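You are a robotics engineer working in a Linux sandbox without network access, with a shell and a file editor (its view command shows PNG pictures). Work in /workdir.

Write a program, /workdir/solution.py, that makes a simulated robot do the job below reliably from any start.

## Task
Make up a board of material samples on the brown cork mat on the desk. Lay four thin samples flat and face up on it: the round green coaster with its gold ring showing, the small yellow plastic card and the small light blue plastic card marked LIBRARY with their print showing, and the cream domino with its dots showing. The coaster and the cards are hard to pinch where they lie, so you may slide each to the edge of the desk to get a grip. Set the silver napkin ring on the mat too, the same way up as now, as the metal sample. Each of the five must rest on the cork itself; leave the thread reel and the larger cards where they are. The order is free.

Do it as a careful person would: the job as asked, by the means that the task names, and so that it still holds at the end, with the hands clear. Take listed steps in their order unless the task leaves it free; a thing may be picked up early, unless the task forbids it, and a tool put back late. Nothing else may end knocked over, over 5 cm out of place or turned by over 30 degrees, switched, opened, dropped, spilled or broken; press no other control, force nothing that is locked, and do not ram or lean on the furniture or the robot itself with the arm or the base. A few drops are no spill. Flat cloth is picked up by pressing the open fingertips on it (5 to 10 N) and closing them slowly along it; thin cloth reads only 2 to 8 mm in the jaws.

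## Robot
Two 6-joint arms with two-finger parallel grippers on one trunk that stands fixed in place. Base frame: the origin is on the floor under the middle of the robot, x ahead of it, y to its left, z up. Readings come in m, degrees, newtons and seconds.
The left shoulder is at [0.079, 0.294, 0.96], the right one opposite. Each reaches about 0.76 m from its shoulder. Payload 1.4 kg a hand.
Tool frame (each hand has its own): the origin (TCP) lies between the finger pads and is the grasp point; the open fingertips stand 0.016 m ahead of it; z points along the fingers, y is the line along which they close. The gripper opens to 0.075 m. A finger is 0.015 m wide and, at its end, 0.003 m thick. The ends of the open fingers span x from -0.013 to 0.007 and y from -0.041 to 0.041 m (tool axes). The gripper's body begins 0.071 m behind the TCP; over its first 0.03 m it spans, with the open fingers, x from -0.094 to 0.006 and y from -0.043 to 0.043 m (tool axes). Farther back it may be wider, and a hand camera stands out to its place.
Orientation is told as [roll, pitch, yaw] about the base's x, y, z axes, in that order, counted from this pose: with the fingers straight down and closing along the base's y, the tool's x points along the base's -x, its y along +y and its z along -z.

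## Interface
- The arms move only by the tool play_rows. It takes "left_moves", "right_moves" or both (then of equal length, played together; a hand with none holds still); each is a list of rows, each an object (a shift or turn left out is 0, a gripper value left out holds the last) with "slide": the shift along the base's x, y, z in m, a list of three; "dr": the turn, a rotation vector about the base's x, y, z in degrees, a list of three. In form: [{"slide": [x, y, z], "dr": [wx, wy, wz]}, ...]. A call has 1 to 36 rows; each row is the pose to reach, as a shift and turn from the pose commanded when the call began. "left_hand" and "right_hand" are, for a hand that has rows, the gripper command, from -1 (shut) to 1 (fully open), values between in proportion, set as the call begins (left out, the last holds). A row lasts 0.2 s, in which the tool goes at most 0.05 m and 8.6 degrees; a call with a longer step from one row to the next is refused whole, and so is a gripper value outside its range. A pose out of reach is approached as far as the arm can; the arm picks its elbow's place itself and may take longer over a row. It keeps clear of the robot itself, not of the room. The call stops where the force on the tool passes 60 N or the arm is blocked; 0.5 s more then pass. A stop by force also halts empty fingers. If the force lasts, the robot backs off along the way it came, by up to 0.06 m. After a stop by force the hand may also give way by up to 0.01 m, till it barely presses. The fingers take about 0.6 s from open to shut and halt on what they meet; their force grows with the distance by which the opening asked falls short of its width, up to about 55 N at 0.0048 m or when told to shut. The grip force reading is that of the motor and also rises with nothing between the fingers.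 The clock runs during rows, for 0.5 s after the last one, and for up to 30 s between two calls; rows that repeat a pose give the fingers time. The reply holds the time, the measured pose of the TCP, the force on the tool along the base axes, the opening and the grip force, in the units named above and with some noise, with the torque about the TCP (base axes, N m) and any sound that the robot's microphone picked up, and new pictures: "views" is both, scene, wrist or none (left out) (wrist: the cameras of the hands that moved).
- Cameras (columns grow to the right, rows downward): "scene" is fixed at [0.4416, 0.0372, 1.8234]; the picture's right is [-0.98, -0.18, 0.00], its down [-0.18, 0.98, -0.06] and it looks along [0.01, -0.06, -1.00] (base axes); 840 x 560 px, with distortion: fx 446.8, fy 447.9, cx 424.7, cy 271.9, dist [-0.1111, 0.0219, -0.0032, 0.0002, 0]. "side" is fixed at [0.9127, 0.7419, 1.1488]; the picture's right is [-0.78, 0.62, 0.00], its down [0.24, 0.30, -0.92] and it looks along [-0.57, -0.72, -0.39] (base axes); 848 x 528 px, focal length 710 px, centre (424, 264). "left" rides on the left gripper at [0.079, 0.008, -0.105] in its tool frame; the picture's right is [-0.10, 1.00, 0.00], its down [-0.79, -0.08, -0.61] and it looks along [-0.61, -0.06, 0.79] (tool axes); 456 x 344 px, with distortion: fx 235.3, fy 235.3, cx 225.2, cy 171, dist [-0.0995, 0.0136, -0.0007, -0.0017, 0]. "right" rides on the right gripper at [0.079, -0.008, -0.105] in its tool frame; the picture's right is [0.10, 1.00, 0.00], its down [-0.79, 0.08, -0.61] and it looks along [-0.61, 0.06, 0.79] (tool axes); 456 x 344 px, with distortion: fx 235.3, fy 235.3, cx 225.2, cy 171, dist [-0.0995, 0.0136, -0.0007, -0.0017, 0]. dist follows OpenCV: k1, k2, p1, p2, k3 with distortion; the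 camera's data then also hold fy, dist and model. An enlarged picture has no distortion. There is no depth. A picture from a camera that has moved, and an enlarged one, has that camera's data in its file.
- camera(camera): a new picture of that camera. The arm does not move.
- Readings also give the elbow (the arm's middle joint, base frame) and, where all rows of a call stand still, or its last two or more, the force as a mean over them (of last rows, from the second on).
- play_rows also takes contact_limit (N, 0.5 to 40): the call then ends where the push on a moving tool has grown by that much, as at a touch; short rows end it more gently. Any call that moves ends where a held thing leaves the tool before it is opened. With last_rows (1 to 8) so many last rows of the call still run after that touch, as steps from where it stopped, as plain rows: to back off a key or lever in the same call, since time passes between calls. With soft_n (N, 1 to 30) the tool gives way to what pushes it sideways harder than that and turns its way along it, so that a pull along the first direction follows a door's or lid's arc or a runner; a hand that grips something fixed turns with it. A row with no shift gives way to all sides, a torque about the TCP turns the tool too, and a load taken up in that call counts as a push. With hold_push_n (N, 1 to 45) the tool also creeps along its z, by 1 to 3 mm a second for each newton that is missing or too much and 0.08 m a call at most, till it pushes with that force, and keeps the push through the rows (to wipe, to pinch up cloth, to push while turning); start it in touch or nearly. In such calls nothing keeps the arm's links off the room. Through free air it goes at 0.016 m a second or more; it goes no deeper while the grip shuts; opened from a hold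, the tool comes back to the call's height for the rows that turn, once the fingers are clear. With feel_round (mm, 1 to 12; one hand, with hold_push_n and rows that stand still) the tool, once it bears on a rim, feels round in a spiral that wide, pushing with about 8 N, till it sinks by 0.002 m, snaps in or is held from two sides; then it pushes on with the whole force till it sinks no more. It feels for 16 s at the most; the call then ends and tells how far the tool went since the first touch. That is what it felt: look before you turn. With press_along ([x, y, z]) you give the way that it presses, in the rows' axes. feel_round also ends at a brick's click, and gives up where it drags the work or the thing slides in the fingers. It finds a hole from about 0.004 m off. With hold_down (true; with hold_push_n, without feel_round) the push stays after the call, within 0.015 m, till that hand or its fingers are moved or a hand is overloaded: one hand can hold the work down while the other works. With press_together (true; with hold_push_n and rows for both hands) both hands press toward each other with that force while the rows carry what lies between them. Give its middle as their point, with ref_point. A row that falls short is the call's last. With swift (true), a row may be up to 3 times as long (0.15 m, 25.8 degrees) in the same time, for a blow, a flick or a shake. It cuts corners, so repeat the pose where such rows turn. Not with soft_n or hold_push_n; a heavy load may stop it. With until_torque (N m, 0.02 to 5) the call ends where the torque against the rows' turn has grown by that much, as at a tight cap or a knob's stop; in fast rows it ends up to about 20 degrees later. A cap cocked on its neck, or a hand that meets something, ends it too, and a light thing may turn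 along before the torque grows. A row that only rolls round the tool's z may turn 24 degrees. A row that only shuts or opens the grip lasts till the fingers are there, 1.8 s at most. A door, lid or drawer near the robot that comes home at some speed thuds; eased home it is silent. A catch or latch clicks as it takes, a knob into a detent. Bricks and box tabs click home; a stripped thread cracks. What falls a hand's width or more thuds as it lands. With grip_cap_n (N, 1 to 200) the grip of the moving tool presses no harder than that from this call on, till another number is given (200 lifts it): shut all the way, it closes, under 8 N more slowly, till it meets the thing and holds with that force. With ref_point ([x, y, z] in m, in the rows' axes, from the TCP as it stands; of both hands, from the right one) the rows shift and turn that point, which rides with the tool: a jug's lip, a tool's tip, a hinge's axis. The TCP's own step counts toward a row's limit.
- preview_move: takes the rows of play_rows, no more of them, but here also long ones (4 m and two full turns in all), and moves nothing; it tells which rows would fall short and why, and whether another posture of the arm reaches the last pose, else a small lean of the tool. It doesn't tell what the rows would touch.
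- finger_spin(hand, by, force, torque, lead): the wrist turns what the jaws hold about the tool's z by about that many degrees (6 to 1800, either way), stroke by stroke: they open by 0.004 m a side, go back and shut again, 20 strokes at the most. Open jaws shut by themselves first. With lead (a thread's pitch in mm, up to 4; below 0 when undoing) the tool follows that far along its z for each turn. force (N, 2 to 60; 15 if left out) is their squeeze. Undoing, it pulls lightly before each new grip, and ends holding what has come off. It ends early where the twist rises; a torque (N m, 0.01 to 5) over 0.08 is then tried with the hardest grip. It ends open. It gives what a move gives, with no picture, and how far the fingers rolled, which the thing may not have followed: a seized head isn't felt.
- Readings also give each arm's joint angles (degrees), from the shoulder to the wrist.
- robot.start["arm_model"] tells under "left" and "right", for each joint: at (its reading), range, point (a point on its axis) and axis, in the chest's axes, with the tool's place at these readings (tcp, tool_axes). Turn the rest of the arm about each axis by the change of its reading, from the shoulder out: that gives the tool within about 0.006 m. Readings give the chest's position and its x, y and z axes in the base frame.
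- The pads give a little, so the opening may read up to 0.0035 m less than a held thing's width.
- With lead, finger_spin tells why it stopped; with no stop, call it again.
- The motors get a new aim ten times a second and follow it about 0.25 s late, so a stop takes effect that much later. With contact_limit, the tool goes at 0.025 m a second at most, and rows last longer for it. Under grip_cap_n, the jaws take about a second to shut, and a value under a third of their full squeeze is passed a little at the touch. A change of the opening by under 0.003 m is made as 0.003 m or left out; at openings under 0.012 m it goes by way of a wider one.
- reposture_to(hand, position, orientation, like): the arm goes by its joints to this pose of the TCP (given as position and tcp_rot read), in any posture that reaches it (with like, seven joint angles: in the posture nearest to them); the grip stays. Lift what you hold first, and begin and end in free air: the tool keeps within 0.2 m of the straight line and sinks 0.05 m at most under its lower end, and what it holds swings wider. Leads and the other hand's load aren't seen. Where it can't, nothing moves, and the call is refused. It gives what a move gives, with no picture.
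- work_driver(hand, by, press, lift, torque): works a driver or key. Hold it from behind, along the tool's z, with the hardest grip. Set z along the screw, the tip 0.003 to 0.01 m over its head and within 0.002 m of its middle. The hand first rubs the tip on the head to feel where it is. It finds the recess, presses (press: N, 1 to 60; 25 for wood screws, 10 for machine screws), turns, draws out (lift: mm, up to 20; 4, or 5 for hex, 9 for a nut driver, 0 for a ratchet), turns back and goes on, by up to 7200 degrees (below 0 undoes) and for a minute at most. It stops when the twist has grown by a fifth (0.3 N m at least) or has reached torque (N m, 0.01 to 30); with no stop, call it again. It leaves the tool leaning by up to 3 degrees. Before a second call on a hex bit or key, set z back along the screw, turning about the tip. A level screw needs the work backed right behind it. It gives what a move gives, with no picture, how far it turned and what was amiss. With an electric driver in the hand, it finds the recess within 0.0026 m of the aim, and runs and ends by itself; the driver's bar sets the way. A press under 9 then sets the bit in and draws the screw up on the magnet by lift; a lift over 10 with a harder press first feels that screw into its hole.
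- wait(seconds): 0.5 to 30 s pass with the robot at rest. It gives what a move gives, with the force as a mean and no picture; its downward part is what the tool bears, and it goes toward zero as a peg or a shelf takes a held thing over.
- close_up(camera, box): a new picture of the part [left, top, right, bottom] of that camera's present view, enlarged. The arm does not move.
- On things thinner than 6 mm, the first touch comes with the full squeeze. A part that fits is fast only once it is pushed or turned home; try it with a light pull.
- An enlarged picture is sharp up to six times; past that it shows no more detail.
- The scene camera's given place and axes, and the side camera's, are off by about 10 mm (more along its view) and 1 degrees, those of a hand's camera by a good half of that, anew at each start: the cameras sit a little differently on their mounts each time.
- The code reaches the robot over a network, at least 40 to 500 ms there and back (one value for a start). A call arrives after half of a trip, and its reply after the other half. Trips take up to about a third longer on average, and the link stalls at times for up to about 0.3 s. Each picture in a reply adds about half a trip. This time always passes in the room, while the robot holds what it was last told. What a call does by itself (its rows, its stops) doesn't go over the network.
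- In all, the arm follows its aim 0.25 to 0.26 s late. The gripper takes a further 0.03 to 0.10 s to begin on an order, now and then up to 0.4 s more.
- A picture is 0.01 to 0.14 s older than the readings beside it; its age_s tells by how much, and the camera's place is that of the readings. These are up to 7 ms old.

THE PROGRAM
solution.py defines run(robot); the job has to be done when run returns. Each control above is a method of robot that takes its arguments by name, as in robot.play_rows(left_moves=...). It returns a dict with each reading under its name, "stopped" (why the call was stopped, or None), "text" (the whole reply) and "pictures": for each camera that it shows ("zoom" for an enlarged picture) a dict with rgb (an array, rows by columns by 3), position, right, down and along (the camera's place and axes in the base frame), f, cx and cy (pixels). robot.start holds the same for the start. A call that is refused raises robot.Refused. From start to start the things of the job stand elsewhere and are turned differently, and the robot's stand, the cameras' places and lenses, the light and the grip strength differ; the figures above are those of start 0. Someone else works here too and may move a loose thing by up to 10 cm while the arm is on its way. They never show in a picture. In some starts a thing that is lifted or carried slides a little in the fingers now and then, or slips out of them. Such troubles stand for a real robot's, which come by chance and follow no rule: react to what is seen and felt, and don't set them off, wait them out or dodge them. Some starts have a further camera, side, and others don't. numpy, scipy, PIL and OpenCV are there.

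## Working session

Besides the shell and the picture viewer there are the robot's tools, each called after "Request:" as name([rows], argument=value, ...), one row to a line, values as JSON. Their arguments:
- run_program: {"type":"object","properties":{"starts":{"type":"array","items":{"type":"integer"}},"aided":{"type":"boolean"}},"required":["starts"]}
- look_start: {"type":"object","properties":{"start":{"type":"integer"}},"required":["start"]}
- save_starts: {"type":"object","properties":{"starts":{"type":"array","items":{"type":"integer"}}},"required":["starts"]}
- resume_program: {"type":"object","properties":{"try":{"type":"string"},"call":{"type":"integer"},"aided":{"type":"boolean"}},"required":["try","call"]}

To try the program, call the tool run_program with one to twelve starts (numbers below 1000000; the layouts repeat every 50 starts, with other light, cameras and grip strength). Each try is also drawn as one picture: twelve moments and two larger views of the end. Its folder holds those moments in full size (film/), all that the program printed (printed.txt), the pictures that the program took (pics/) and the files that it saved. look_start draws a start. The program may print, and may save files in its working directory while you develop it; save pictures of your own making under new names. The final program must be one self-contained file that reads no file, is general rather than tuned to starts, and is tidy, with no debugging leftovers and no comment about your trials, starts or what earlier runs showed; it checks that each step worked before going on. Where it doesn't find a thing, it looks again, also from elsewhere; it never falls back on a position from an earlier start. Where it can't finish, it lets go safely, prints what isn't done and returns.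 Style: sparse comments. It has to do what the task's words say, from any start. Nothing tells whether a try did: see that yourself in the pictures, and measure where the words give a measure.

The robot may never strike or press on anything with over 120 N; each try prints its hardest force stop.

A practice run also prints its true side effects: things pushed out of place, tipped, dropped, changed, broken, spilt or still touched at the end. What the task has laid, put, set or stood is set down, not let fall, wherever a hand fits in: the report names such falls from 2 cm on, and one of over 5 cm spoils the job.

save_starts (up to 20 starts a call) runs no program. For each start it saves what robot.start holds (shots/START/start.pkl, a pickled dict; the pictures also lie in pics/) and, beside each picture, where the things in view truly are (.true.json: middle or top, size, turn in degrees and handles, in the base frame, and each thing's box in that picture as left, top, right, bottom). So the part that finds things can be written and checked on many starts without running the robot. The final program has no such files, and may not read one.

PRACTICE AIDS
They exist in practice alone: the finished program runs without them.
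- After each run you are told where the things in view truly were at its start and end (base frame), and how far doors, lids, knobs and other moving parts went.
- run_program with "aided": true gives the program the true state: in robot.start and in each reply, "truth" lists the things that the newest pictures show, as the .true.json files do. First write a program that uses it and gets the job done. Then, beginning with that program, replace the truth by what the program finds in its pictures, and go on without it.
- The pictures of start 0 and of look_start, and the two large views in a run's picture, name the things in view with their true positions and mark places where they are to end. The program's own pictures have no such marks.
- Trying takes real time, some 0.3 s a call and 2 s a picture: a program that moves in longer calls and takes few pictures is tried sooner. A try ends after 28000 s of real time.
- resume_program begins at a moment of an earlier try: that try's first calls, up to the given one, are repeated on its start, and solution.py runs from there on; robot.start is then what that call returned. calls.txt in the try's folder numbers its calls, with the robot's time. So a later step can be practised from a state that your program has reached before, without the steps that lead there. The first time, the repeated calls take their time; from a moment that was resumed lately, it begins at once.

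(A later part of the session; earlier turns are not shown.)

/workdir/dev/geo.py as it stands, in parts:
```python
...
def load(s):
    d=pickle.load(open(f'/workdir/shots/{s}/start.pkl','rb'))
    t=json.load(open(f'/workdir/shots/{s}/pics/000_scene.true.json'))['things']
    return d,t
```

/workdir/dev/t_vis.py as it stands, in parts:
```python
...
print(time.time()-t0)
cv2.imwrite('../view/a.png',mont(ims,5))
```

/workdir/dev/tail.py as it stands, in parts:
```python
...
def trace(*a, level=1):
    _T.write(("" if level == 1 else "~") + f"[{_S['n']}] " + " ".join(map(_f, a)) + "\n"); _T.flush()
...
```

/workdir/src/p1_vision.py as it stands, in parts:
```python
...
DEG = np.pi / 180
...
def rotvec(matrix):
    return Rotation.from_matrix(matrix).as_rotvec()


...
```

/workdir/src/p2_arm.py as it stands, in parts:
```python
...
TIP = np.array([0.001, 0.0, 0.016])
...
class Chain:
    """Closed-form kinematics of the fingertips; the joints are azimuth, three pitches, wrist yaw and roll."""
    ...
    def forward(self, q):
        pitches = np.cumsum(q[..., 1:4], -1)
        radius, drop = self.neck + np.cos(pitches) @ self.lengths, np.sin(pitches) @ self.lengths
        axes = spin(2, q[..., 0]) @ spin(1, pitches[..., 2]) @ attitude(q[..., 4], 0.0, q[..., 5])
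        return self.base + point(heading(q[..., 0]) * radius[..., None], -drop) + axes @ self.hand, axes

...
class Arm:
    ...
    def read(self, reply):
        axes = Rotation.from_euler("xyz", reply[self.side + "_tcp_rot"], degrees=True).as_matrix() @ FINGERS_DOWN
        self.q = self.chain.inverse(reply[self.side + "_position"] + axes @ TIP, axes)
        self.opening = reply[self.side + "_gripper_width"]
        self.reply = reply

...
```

```bash
cd /workdir && cat > dev/tr.sh <<'E'
#!/bin/bash
# tr.sh run from to [v]
awk -v a=$2 -v b=$3 -v v=$4 '{ if (match($0,/^~?\[[0-9]+\]/)) { n=substr($0,RSTART,RLENGTH); verbose=(substr(n,1,1)=="~"); gsub(/[^0-9]/,"",n); n+=0 } if (n>=a && n<=b && (v=="v" || !verbose)) print }' runs/$1/trace.txt | grep -v -e 'ring?' -e 'reel?' -e ' peek' | sed -E 's/np.float64//g; s/([0-9]\.[0-9]{4})[0-9]+/\1/g; s/  +/ /g' | cut -c1-230
E
chmod +x dev/tr.sh; dev/tr.sh 007_start0 55 125 v | grep -v '~.*miss'
```

```text
~[55] play right 151.9 [ 0.415 -0.2267 0.9782] w 0.075 0.1 F [-5.3, -2.9, -3.7]
[56] sight right [('yellow card', 31, 1.0)] [0.26 8.04 1.51] [-0.97 0.1519 0.0406]
[56] travel right [ 33.5 -72.05 112.29 35.02 -50.55 -18.29] arch 0.0
~[57] play right 158.3 [ 0.3751 -0.259 0.8656] w 0.075 0.1 F [-0.7, -0.5, 1.0]
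[58] sight right [('coaster', 33, 1.0), ('yellow card', 34, 1.0)] [-1.76 -1.71 0.67] [ 0.5059 -0.2322 0.4879]
[58] registered [-26.13 -3.41 -5.15] [ 0.26 -0.99 0.34 -0.73 0.02 -3.5 -0.09 -3.95 0.07 0.04 0.37 0.12 0.04 -0. -0.01 0.08 0.04 0.42 0.38 -0.29]
[58] travel right [-49.42 -91.67 99.34 72.37 0.77 -4.35] arch 0.0
~[59] play right 163.2 [ 0.2127 -0.5169 0.9287] w 0.075 0.0 F [0.1, 1.3, -2.6]
[59] SLIDE coaster [[ 0.5469 -0.1338 0.6747]
 [ 0.4588 -0.1398 0.6747]] Hold(kind='coaster', offset=array([ 0.0137, -0.0081]), turn=(-0.3256), pitch=(1.1344), roll=(0.0), span=0.0, score=(-0.1492))
[59] travel right [ 17.48 -35.3 51.53 52.82 1.07 1.99] arch 0.0
~[60] play right 168.5 [ 0.5495 -0.1324 0.7958] w 0.075 0.0 F [-7.3, -2.8, 0.6]
[61] sight right [('mat', 95, 0.94), ('coaster', 80, 1.0)] [-1.15 -0.17 0.27] [-0.7611 -0.2707 -0.8912]
~[62] play right 171.2 [ 0.5668 -0.1318 0.7552] w 0.0458 0.1 F [-10.6, -3.7, 2.2]
~[63] play right 172.8 [ 0.5579 -0.1322 0.7497] w 0.0218 0.1 F [6.1, 0.4, -1.1]
~[64] play right 174.1 [ 0.5628 -0.1336 0.7505] w 0.0 40.0 F [-9.8, -3.2, 0.4]
[64] reached [ 0.5624 -0.1321 0.7509] miss [-0.19 -0.52 -1.82]
[65] TRUE coaster (0.557, -0.131, 0.739) 90.0 0
~[65] play right 175.9 [ 0.566 -0.1288 0.7446] w 0.0 40.6 F [-6.5, -2.6, 5.8]
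[65] pressed [3.84 1.05 1.85]
[67] TRUE coaster (0.483, -0.133, 0.739) 90.0 0
~[67] play right 180.3 [ 0.4912 -0.1333 0.7447] w 0.0 40.2 F [7.7, 2.7, -0.7]
[67] slid [16.5 4.09 1.44]
[68] TRUE coaster (0.482, -0.133, 0.739) 90.0 0
~[69] play right 182.0 [ 0.4898 -0.1356 0.7565] w 0.0 40.3 F [0.3, 0.5, -2.4]
~[70] play right 183.4 [ 0.465 -0.1409 0.7914] w 0.0 40.5 F [5.1, 1.9, -3.3]
[70] travel right [-49.42 -91.67 99.34 72.37 0.77 -4.35] arch 0.0
~[71] play right 188.2 [ 0.2103 -0.5166 0.9299] w 0.0747 0.1 F [-0.8, 1.0, -0.9]
[77] survey [0.9976 0.0686] 0.4362 mat:0.524,0.125,96 coaster:0.475,-0.136,90 yellow card:0.519,-0.358,12 blue card:0.452,0.378,26 domino:0.697,-0.111,-64 ring:0.583,0.343,0 reel:0.670,-0.195,0
[77] depth 0.0283
[77] layout 0.2526 (np.int64(1186), (-0.2192)) {'coaster': array([0.56 , 0.069, 1.79 ]), 'yellow card': array([0.559, 0.19 , 1.68 ]), 'blue card': array([0.475, 0.186, 1.68 ]), 'domino': array([0.473, 0.096, 1.68 ]), 'ring': array
[77] PINCH Hold(kind='coaster', offset=array([0.0077, 0.0344]), turn=(-1.9210), pitch=(0.1745), roll=(-1.5707), span=(0.0129), score=(0.3477)) [ 0.4404 -0.1281 0.7369] [ 47.7 -20.11 100.73 -50.29 -65.57 -61.44]
[77] travel right [ 52.07 -39.43 111.13 -36.04 -69.36 -55.72] arch 0.0
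~[78] play right 198.5 [ 0.4115 -0.1145 0.8163] w 0.0747 0.1 F [0.9, 0.2, 3.2]
[79] sight right [('mat', 47, 0.96), ('coaster', 50, 0.96)] [-1.22 1.32 1.75] [-0.6138 0.2963 -0.7559]
~[80] play right 200.9 [ 0.4115 -0.1178 0.7371] w 0.0451 0.0 F [-0.5, 0.2, 3.7]
[80] reached [ 0.4115 -0.1176 0.7372] miss [ 0.0973 -0.128 0.3563]
~[81] play right 202.6 [ 0.4419 -0.13 0.737 ] w 0.0345 0.1 F [-1.4, -0.2, 2.4]
[81] reached [ 0.441 -0.1289 0.7372] miss [ 0.5608 -0.7993 0.3288]
~[83] play right 204.0 [ 0.4411 -0.128 0.7375] w 0.0135 0.0 F [-1.0, -0.1, 1.8]
[84] TRUE coaster (0.481, -0.136, 0.746) 89.0 9
~[84] play right 205.4 [ 0.4391 -0.1292 0.7514] w 0.0052 55.0 F [1.7, 0.1, -2.9]
[85] pinched 0.0052 [-1.15 -2.36 -1.43]
[86] TRUE coaster (0.497, -0.141, 0.758) 89.0 10
~[86] play right 207.2 [ 0.4563 -0.1375 0.7632] w 0.0051 54.6 F [-0.7, 0.7, -2.3]
[87] LAY [0.56 0.07 1.79] 32.0 [ 51.63 -9.47 34.47 29.69 -46.17 -43.59]
[88] TRUE coaster (0.578, 0.069, 0.79) 99.0 33
~[88] play right 211.3 [0.5376 0.0686 0.8078] w 0.0049 55.0 F [-5.2, -6.3, 1.0]
[91] TRUE coaster (0.578, 0.069, 0.773) 99.0 32
~[91] play right 213.1 [0.5396 0.067 0.7921] w 0.0049 54.5 F [-0.6, -0.3, 1.0]
[92] TRUE coaster (0.578, 0.069, 0.77) 99.0 32
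~[92] play right 213.9 [0.5396 0.0663 0.7891] w 0.0049 55.0 F [1.8, 2.0, 0.3]
[92] reached [0.5392 0.0671 0.789 ] miss [0.2326 0.0045 0.5664]
[94] TRUE coaster (0.574, 0.07, 0.752) 101.0 8
~[94] play right 215.8 [0.5345 0.0702 0.7627] w 0.03 0.1 F [2.2, 3.5, 1.0]
[96] TRUE coaster (0.554, 0.072, 0.749) 100.0 4
[96] TRUE cork mat (0.531, 0.127, 0.739) -84.0 0
~[96] play right 218.2 [0.5107 0.0718 0.7597] w 0.03 0.1 F [4.2, 3.6, -2.6]
[98] TRUE coaster (0.524, 0.076, 0.771) 98.0 33
~[98] play right 220.0 [0.4855 0.0747 0.8033] w 0.03 0.3 F [2.3, 0.9, -2.2]
[98] travel right [-49.42 -91.67 99.34 72.37 0.77 -4.35] arch 0.0
[99] TRUE coaster (0.549, 0.055, 0.746) 129.0 0
~[99] play right 227.3 [ 0.2114 -0.5158 0.9302] w 0.0749 0.0 F [1.8, -2.1, 0.5]
[105] survey [0.9976 0.0686] 0.4362 mat:0.522,0.125,96 coaster:0.541,0.052,45 yellow card:0.519,-0.358,12 blue card:0.452,0.378,26 domino:0.697,-0.111,-64 ring:0.583,0.343,0 reel:0.670,-0.195,0
[105] SLIDE yellow card [[ 0.5188 -0.3583 0.2146]
 [ 0.4741 -0.3614 0.2146]] Hold(kind='yellow card', offset=array([ 0.0158, -0.0026]), turn=(-0.2145), pitch=(1.2217), roll=(0.0), span=0.0, score=(-0.0144))
[105] travel right [ -6.9 -41.7 63.58 52.29 2.14 -2.41] arch 0.0
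~[106] play right 233.9 [ 0.5228 -0.3548 0.7872] w 0.0749 0.1 F [-4.0, -0.1, 2.7]
[107] sight right [('yellow card', 80, 1.0)] [ 0.0916 0.8763 -0.1671] [0.24 0.1513 0.0127]
~[108] play right 236.3 [ 0.5356 -0.3594 0.747 ] w 0.0449 0.1 F [-5.6, 0.4, 1.6]
[108] reached [ 0.5357 -0.3584 0.747 ] miss [ 0.939 -0.924 -0.3393]
[109] TRUE expired card (0.526, -0.357, 0.736) 12.0 0
~[109] play right 238.1 [ 0.5384 -0.3577 0.7388] w 0.0189 1.4 F [-8.8, 0.5, 4.9]
[109] pressed [ 3.55 -0.76 1.35]
[111] TRUE expired card (0.511, -0.357, 0.736) 12.0 0
~[111] play right 240.9 [ 0.5118 -0.3607 0.7396] w 0.0 20.6 F [6.9, 0.2, -1.6]
[111] slid [21.73 1.2 1.75]
~[113] play right 242.6 [ 0.5109 -0.3576 0.7505] w 0.0 20.9 F [0.7, 0.3, -2.0]
~[114] play right 244.0 [ 0.4813 -0.3609 0.7856] w 0.0 21.2 F [9.0, 0.0, -3.1]
[114] travel right [-49.42 -91.67 99.34 72.37 0.77 -4.35] arch 0.0
~[115] play right 247.7 [ 0.2141 -0.5156 0.9312] w 0.0747 0.0 F [2.5, -0.8, 0.3]
[121] survey [0.9976 0.0686] 0.4362 mat:0.522,0.125,96 coaster:0.541,0.052,63 yellow card:0.503,-0.360,12 blue card:0.452,0.378,26 domino:0.697,-0.111,-64 ring:0.583,0.343,0 reel:0.670,-0.195,0
[121] depth 0.0414
[121] SETBACK no hold
```

```bash
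cd /workdir && cat > dev/peeks.py <<'E'
import sys,json,glob,cv2,numpy as np,re
run,a,b=sys.argv[1],int(sys.argv[2]),int(sys.argv[3]); cols=int(sys.argv[4]) if len(sys.argv)>4 else 3
calls=[int(m) for m in re.findall(r'^\[(\d+)\] peek',open(f'runs/{run}/trace.txt').read(),re.M)]
files=[f for f in sorted(glob.glob(f'runs/{run}/pics/*_zoom.png'),key=lambda f:int(f.split('/')[-1].split('_')[0])) if cv2.imread(f).shape[:2]==(528,848)]
ims=[]
for n,f in zip(calls,files):
    if a<=n<=b:
        im=cv2.resize(cv2.imread(f),(530,330),interpolation=cv2.INTER_AREA); im=(255*(im/255.)**0.7).astype(np.uint8); cv2.putText(im,str(n),(5,25),0,0.9,(0,0,255),2); ims.append(im)
while len(ims)%cols: ims.append(np.zeros_like(ims[0]))
cv2.imwrite('view/a.png',np.vstack([np.hstack(ims[i:i+cols]) for i in range(0,len(ims),cols)]))
E
python3 dev/peeks.py 007_start0 80 99; dev/tr.sh 007_start0 125 201 | grep -v -e travel -e survey -e layout
```

```text
[127] SLIDE blue card [[0.452 0.3782 0.4514]
 [0.4265 0.3313 0.4514]] Hold(kind='blue card', offset=array([ 0.0147, -0.0062]), turn=(-0.4514), pitch=(1.2217), roll=(0.0), span=0.0, score=(-0.0329))
[129] sight left [('mat', 69, 0.96), ('blue card', 80, 1.0)] [ 0.4 -1.34 -0.02] [0.3206 0.0916 0.2598]
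[130] reached [0.4687 0.3806 0.7478] miss [0.68 1.58 0.4 ]
[131] TRUE expired card (0.463, 0.381, 0.736) 26.0 0
[131] pressed [ 1.07 -0.98 1.18]
[133] TRUE expired card (0.453, 0.351, 0.736) 24.0 0
[133] slid [18.69 11.19 2.01]
[143] depth 0.0296
[143] PINCH Hold(kind='blue card', offset=array([-0.0336, 0.0123]), turn=(-0.9081), pitch=(0.3490), roll=(-1.5707), span=(0.0170), score=(-0.0097)) [0.4072 0.3463 0.7324] [ 34.18 -29.83 122.74 -51.41 -53.97 -58.09]
[145] sight left [('mat', 44, 1.0), ('blue card', 55, 0.98)] [ 1.72 -1.66 -1.16] [ 0.5917 -0.0103 0.918 ]
[146] reached [0.3762 0.3639 0.7318] miss [-0.08 1.11 -0.55]
[147] reached [0.407 0.3464 0.7329] miss [-0.1877 0.1588 0.5459]
[150] TRUE expired card (0.451, 0.353, 0.753) 27.0 20
[151] pinched 0.0 [-0.9165 -0.8843 0.1684]
[152] TRUE expired card (0.469, 0.343, 0.767) 27.0 20
[153] LAY [0.4843 0.1994 0.1228] 32.0 [ 7.57 -41.01 115.38 -25.68 -40.21 -57.02]
[154] TRUE expired card (0.498, 0.198, 0.787) 13.0 32
[157] TRUE expired card (0.499, 0.199, 0.769) 13.0 32
[157] reached [0.457 0.1982 0.7841] miss [-1.03 -0.74 0.48]
[159] TRUE expired card (0.497, 0.2, 0.75) 12.0 9
[161] TRUE coaster (0.548, 0.055, 0.746) 129.0 0
[161] TRUE cork mat (0.53, 0.128, 0.739) -84.0 0
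[161] TRUE expired card (0.49, 0.206, 0.743) 9.0 0
[170] SETBACK no hold
[176] GRASP Hold(kind='ring', offset=array([0.0056, 0. ]), turn=(0.0), pitch=(1.0821), roll=0.0, span=(0.045), score=(-0.4578)) [0.5889 0.343 0.7433] [ 4.03 -31.35 56.82 38.8 0.44 1.79]
[178] sight left [('mat', 88, 1.0)] [ 149.33 -86.74 -145.47] [ 0.053 -0.0252 0.0921]
[179] reached [0.5889 0.3421 0.7754] miss [-0.04 -0.93 1.02]
[182] reached [0.5889 0.3427 0.7434] miss [ 0.0028 -0.331 0.0738]
[183] TRUE napkin ring (0.593, 0.344, 0.75) 139.0 0
[184] grasped 0.0439 [0.3152 0.2209 0.2348]
[185] TRUE napkin ring (0.59, 0.344, 0.762) 139.0 1
[185] STAND [0.567 0.1487 0. ] [-18.08 -31.13 54.29 41.98 10.59 -17.89]
[186] TRUE napkin ring (0.575, 0.152, 0.78) 140.0 0
[187] TRUE napkin ring (0.573, 0.151, 0.763) 139.0 1
[188] TRUE napkin ring (0.574, 0.151, 0.763) 139.0 1
[189] TRUE napkin ring (0.577, 0.151, 0.766) 139.0 1
[190] TRUE napkin ring (0.577, 0.15, 0.766) 139.0 0
[190] reached [0.5748 0.148 0.7599] miss [ 2.21 -0.65 1.56]
[191] TRUE napkin ring (0.577, 0.15, 0.757) 140.0 0
[201] cpu 24.22
```

View /workdir/view/a.png

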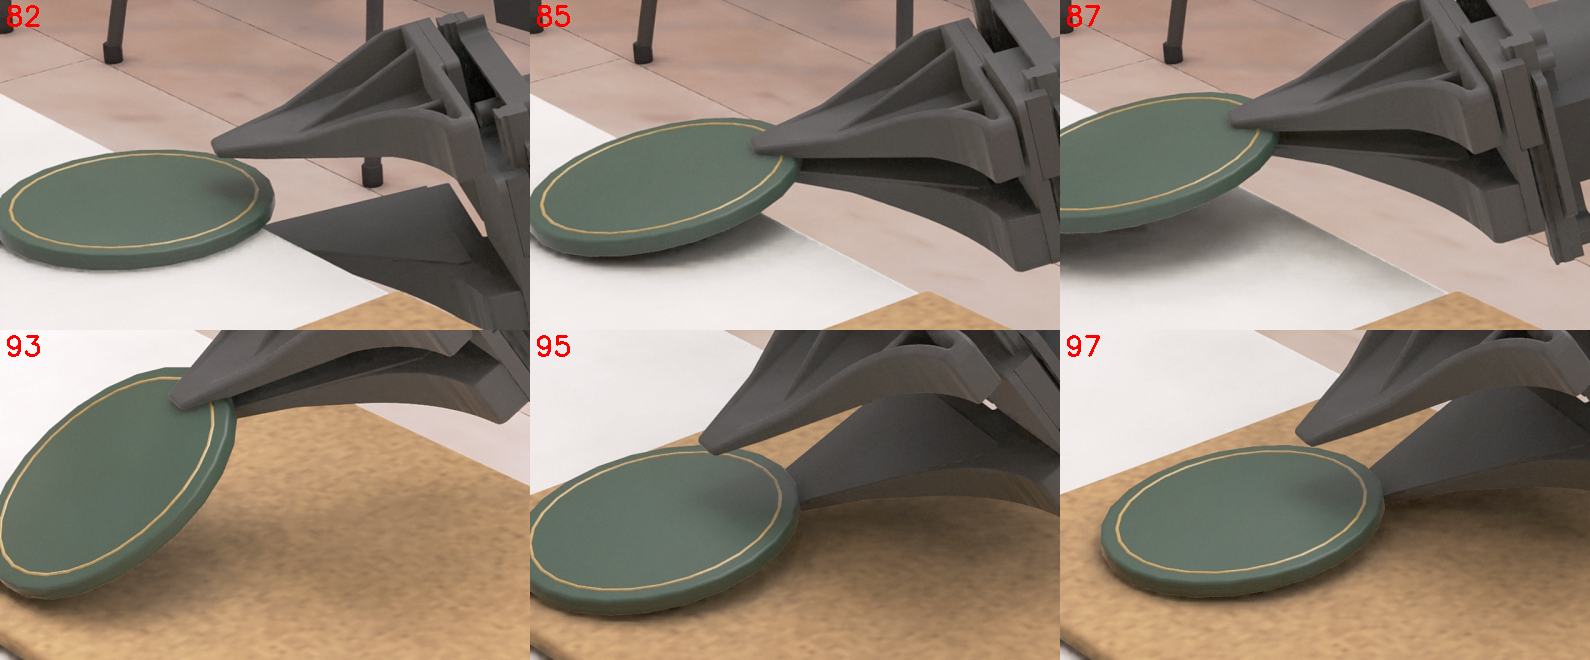

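```bash
cd /workdir && cat > dev/lib.py <<'E'
import pickle,sys,glob,numpy as np
np.set_printoptions(precision=2,suppress=True,linewidth=200)
exec(''.join(l for f in sorted(glob.glob('/workdir/src/p?_*.py')) for l in open(f) if not l.rstrip().endswith('#D')))
def moves(run):
    f=open(f'/workdir/runs/{run}/moves.pkl','rb'); out=[]
    while True:
        try: out.append(pickle.load(f))
        except EOFError: return out
def start_of(s): return pickle.load(open(f'/workdir/shots/{s}/start.pkl','rb'))
def jac(c,q):
    t0,a0=c.forward(q); t,a=c.forward(q+1e-5*np.eye(6))
    return np.hstack([t-t0,rotvec(a@a0.T)]).T/1e-5
E
cat > /tmp/k.py <<'E'
exec(open('/workdir/dev/lib.py').read())
M=moves('007_start0'); st=start_of(0)
for side in('left','right'):
    c=Chain(st,side); D=[];T=[];W=[];N=[];Q=[]
    for m in M:
        if m['side']==side and m['aims'] is not None:
            J=jac(c,m['q']); ax=c.forward(m['q'])[1]; F=np.array(m['F']); Tq=np.array(m['T'])+np.cross(-ax@TIP,F)
            T.append(J.T@np.r_[F,Tq]); D.append(m['aims'][-1]-m['q']); W.append(m['aims'][-1]-m['aims'][max(len(m['aims'])-5,0)]); N.append(m['n']); Q.append(m['q'])
    D,T,W,Q=map(np.array,(D,T,W,Q))
    for j in range(6):
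        k=np.polyfit(D[:,j],T[:,j],1); print(side,j,k,np.std(T[:,j]-np.polyval(k,D[:,j])))
    if side=='right':
        for n,d,w,q in zip(N,D,W,Q): print(n,d/DEG,np.round(w/DEG,1),np.round(q/DEG))
E
python3 /tmp/k.py
```

```text
Traceback (most recent call last):
  File "/tmp/k.py", line 1, in <module>
    exec(open('/workdir/dev/lib.py').read())
    ~~~~^^^^^^^^^^^^^^^^^^^^^^^^^^^^^^^^^^^^
  File "<string>", line 3, in <module>
  File "<string>", line 1216
    for arm in self.arms:
    ^^^
IndentationError: expected an indented block after 'except' statement on line 1215
```

```bash
cd /workdir && sed -i "s/ if not l.rstrip().endswith('#D')))/))\ndef trace(*a,level=1):\n    if VERBOSE>=level: print(*a)\nVERBOSE=0/" dev/lib.py && python3 /tmp/k.py
```

```text
left 0 [-53.5   -0.02] 0.3378151463102445
left 1 [-30.9    0.21] 0.7153387819792564
left 2 [-66.46   0.01] 0.9709929308240492
left 3 [-17.97   0.21] 0.7676524911528694
left 4 [-1.59  0.02] 0.21712396042277593
left 5 [-2.68  0.  ] 0.11041118906110817
right 0 [-36.09  -0.05] 0.4084432261005051
right 1 [-22.49   0.14] 0.7540133899655203
right 2 [-78.75   0.1 ] 1.240295350427428
right 3 [-43.32   0.33] 0.9703803575198258
right 4 [-2.87 -0.02] 0.24630032140830266
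right 5 [-9.21 -0.02] 0.09762183228049823
2 [-0.37 -0.3   0.05 -0.17  0.4   0.24] [-6.1 -9.9  9.8 -3.2  0.5  9.4] [-49. -92. 100.  72.   1.  -4.]
34 [ 0.16  0.26 -0.04 -0.19 -0.05  0.12] [ 5.6  1.8 -2.7 -0.2  0.1  0. ] [ 41. -62.  56.  69.   2.  -4.]
36 [-0.21 -0.59  0.48 -0.58  0.36 -0.45] [-0.8 -0.6  4.7 -5.9  1.6 -8.4] [  31.  -70.  116.   -5.   23. -109.]
39 [ 0.29 -0.73 -0.58  0.74 -0.57  0.4 ] [ 1.9 -1.  -1.6  3.5 -3.1 18.3] [ 52. -81.  98.  35. -12.  98.]
40 [ 0.2  -0.68 -0.38  0.41 -0.22  0.43] [ 0.5 -0.3 -0.4  0.9 -0.8  4.8] [ 53. -81.  97.  37. -15. 108.]
42 [ 0.27  0.69 -0.51  0.12 -0.76 -0.54] [ 0.6  1.4 -1.1  0.2 -1.2 -5. ] [ 70. -43.  65.  44. -48. -30.]
44 [-0.12 -0.68  0.39  0.01  0.66  0.57] [-4.1 -1.6  1.3  0.7  3.   1.7] [-46. -88. 102.  65.  37.  18.]
46 [-0.24 -0.31  0.67 -0.69  0.1   0.12] [ 12.   -5.    9.5 -12.5 -12.8  23.4] [  -4. -106.  134.   23.   -7.   99.]
48 [-0.18  0.62 -0.78  0.48  0.26 -0.31] [ -0.4   2.4  -5.2   4.7   0.7 -14. ] [ -9. -73.  63.  86.   2. -94.]
49 [-0.29  0.39 -0.4   0.31  0.4  -0.62] [-0.1  0.8 -1.8  1.6  0.2 -4.8] [ -9. -72.  61.  88.   2. -99.]
51 [-0.14  0.82 -0.66  0.17 -0.42  0.34] [-0.1  1.1 -0.8  0.1 -0.1  5.5] [-12. -38.  37.  92.   0.  63.]
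53 [-0.02 -0.83  0.9  -0.62  0.37 -0.65] [ 0.1 -3.7  5.3 -3.8  0.4 -6.7] [ -11. -103.  129.   25.    7.  -53.]
55 [ 0.2   0.45 -0.58  0.63 -0.33  0.47] [ 1.3  1.  -2.3  2.5 -1.5  7.7] [ 16. -83.  83.  76. -23. 103.]
57 [ 0.2   0.35  0.13 -0.29 -0.58 -0.46] [ 0.9  0.5  1.5 -2.  -1.4 -6. ] [ 34. -72. 113.  35. -50. -18.]
59 [-0.18 -0.73 -0.36  0.37  0.38  0.13] [-7.9 -1.9 -1.3  3.6  4.9  1.3] [-50. -92.  99.  72.   1.  -4.]
60 [ 0.22  1.1  -0.69 -0.44 -0.32  0.09] [ 4.9  4.1 -3.5 -1.4  0.   0.4] [ 18. -36.  52.  53.   2.   2.]
62 [ 0.17  0.54  0.08 -0.23 -0.22 -0.2 ] [ 0.3  4.6 -2.6 -1.8 -0.3 -0.5] [ 18. -28.  47.  49.   1.   2.]
63 [-0.09  0.05 -0.35  0.04  0.18  0.11] [-0.2 -0.7  1.   0.6  0.8  0.8] [ 18. -29.  49.  50.   1.   2.]
64 [-0.1   0.44 -0.53  0.17 -0.11 -0.48] [-0.3  0.6 -0.7 -0.4 -0.4 -0.6] [ 17. -28.  48.  49.   1.   2.]
65 [ 0.08  1.86  0.07 -0.55 -0.01 -0.25] [ 0.2  1.5  0.5 -1.8 -0.1 -0.2] [ 18. -28.  49.  47.   1.   2.]
67 [ 0.36 -0.02  0.87  1.72 -0.23  0.28] [ 0.4 -1.7  3.3 -1.6 -0.2  0.3] [ 20. -45.  83.  28.  -0.   4.]
69 [ 0.02 -0.91 -0.36  0.1  -0.12  0.18] [-0.6 -2.5 -1.8  1.1  0.2 -0.2] [ 20. -46.  82.  30.  -0.   4.]
70 [ 0.24 -0.96  0.13  0.99  0.17  0.25] [ 0.5 -7.1  2.9  8.2  0.3  0.2] [ 20. -53.  84.  38.  -0.   4.]
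71 [-0.06 -0.23 -0.12  0.46  0.23 -0.11] [-6.1 -3.3  1.3  3.   0.1 -0.8] [-50. -92. 100.  72.   1.  -5.]
78 [ 0.15  0.41  0.5  -0.6  -0.45 -0.34] [ 5.   2.6  0.6 -5.4 -3.5 -2.5] [ 52. -39. 111. -36. -69. -56.]
80 [ 0.14  0.5  -0.34  0.02 -0.16  0.06] [ 0.2  8.9 -4.4 -4.5 -0.1  0.4] [ 52. -21. 103. -46. -70. -55.]
81 [-0.05  0.47 -0.28 -0.09  0.27  0.05] [-4.1  1.4 -2.4 -3.6  3.7 -5.4] [ 47. -20. 101. -51. -65. -62.]
84 [ 0.08 -1.17  0.3   0.81  0.92  0.47] [ 0.3 -4.5  2.5  1.9  0.1  0.4] [ 48. -23. 102. -50. -66. -62.]
86 [-0.32 -1.2  -0.43  0.65  0.49 -0.05] [-2.5 -2.6 -0.3  0.6  2.9 -2.1] [ 45. -25. 103. -50. -63. -64.]
88 [ 0.2   0.21  0.41 -0.43  0.27  0.22] [  0.8   2.6 -10.3  12.7   2.6   2.8] [ 50. -16.  32.  38. -45. -45.]
91 [ 0.1   0.67  0.62 -0.98  0.03  0.22] [-0.1  2.4  0.2 -2.7 -0.2  0. ] [ 50. -14.  32.  36. -45. -45.]
92 [ 0.04  0.94 -0.37  0.19 -0.12  0.29] [-0.1  0.1  0.3 -0.4 -0.2  0. ] [ 50. -14.  33.  34. -45. -45.]
94 [ 0.19  1.22 -0.77  0.38 -0.64  0.56] [ 0.4  2.8 -0.7 -1.8 -0.4  0.5] [ 51. -11.  33.  31. -45. -45.]
96 [ 0.22 -0.58 -0.48  0.88 -0.48  0.61] [ 1.1 -1.5  3.3 -0.5 -0.9  1.5] [ 53. -15.  41.  29. -47. -42.]
98 [ 0.24 -1.22  0.21  0.45 -0.7   0.48] [ 2.1 -8.6  6.2  4.3 -1.2  2.5] [ 55. -23.  48.  33. -48. -40.]
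99 [-0.18 -0.29 -0.18  0.61  0.32  0.11] [-3.7 -2.4  1.9  1.4  1.7  1.3] [-49. -92. 100.  72.   1.  -4.]
106 [ 0.13  1.14 -0.92 -0.03  0.24  0.1 ] [ 5.6  6.6 -4.7 -2.6  0.2  0.2] [ -7. -42.  64.  52.   2.  -2.]
108 [ 0.18  0.73 -0.36  0.05 -0.12 -0.13] [ 0.   4.  -1.6 -2.5 -0.1 -0.3] [ -7. -35.  62.  48.   2.  -3.]
109 [ 0.23  1.97  0.35 -0.88 -0.41  0.05] [ 0.3  1.6  0.6 -2.  -0.3 -0. ] [ -7. -35.  62.  46.   2.  -3.]
111 [-0.54 -0.03  1.2   2.4   0.16 -0.59] [-0.4 -2.7  5.4 -2.6  0.2 -0.4] [ -8. -42.  78.  34.   3.  -3.]
113 [-0.03 -0.98 -0.43  0.57 -0.04 -0.12] [ 0.7 -2.4 -2.1  0.4 -0.1  0.5] [ -7. -44.  78.  36.   3.  -3.]
114 [-0.26 -0.89  0.1   0.74 -0.21 -0.33] [-0.8 -6.7  2.6  8.6 -0.5 -0.7] [ -8. -50.  80.  45.   2.  -4.]
115 [-0.24 -0.19  0.04  0.75 -0.38 -0.17] [-6.8 -6.8  3.2  4.6 -0.3 -0.1] [-49. -92.  99.  72.   1.  -4.]
```

```bash
cd /workdir && dev/tr.sh 007_start0 148 162 v | grep play; ls runs/007_start0/pics/*.png | xargs -n1 basename | tr '\n' ' ' | sed 's/.png//g'
```

```text
~[149] play left 283.6 [0.407 0.3464 0.7317] w 0.0133 0.4 F [-0.2, 1.5, 1.9]
~[150] play left 285.1 [0.4063 0.3456 0.7623] w 0.0 52.0 F [0.4, 0.8, -3.9]
~[152] play left 286.9 [0.4245 0.335 0.777 ] w 0.0 52.4 F [-1.8, 0.8, 0.3]
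~[154] play left 289.9 [0.4562 0.1985 0.8018] w 0.0 51.7 F [0.0, 0.7, -1.4]
~[157] play left 291.8 [0.4572 0.1995 0.784 ] w 0.0 51.8 F [-2.7, 1.1, 3.1]
~[159] play left 293.6 [0.4545 0.1993 0.7598] w 0.03 0.0 F [-1.2, -1.1, 1.6]
~[161] play left 296.2 [0.435 0.2211 0.7595] w 0.03 0.1 F [0.6, -1.2, -4.6]
000_left 000_right 000_scene 000_side 004_scene 005_zoom 006_zoom 007_zoom 008_zoom 009_zoom 012_zoom 015_zoom 019_zoom 020_left 023_left 026_left 028_left 031_left 035_left 038_left 042_left 047_zoom 050_zoom 051_right 055_right 058_right 061_right 063_right 067_right 070_right 072_right 075_right 077_right 081_right 087_zoom 089_zoom 094_scene 095_zoom 096_zoom 097_zoom 098_zoom 099_zoom 102_right 105_zoom 108_zoom 110_zoom 113_zoom 114_right 117_zoom 119_zoom 121_zoom 125_scene 126_zoom 127_zoom 128_zoom 129_zoom 130_zoom 132_right 135_zoom 138_zoom 142_scene 143_zoom 144_zoom 145_zoom 146_zoom 147_zoom 148_scene 149_zoom 150_zoom 151_zoom 152_zoom 153_zoom 155_left 158_zoom 161_zoom 165_scene 166_zoom 167_zoom 168_zoom 169_zoom 170_zoom 172_left 175_zoom 178_zoom 181_zoom 183_zoom 184_left 186_zoom 188_zoom 190_zoom 194_scene 195_zoom 196_zoom 197_zoom 198_zoom 199_zoom 200_scene 201_zoom 202_zoom 203_zoom 204_zoom 205_zoom 207_left 213_zoom 222_zoom 227_scene 228_zoom 229_zoom 230_zoom 231_zoom 232_zoom 
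```

```bash
cd /workdir/runs/007_start0/pics && python3 - <<'E'
import cv2,numpy as np
f=['113_zoom','114_right','183_zoom','184_left','102_right','132_right','172_left','207_left']
ims=[cv2.resize(cv2.imread(x+'.png'),(456,330),interpolation=cv2.INTER_AREA) for x in f]
cv2.imwrite('/workdir/view/a.png',np.vstack([np.hstack(ims[:4]),np.hstack(ims[4:])]))
E
```

```text
(no output)
```

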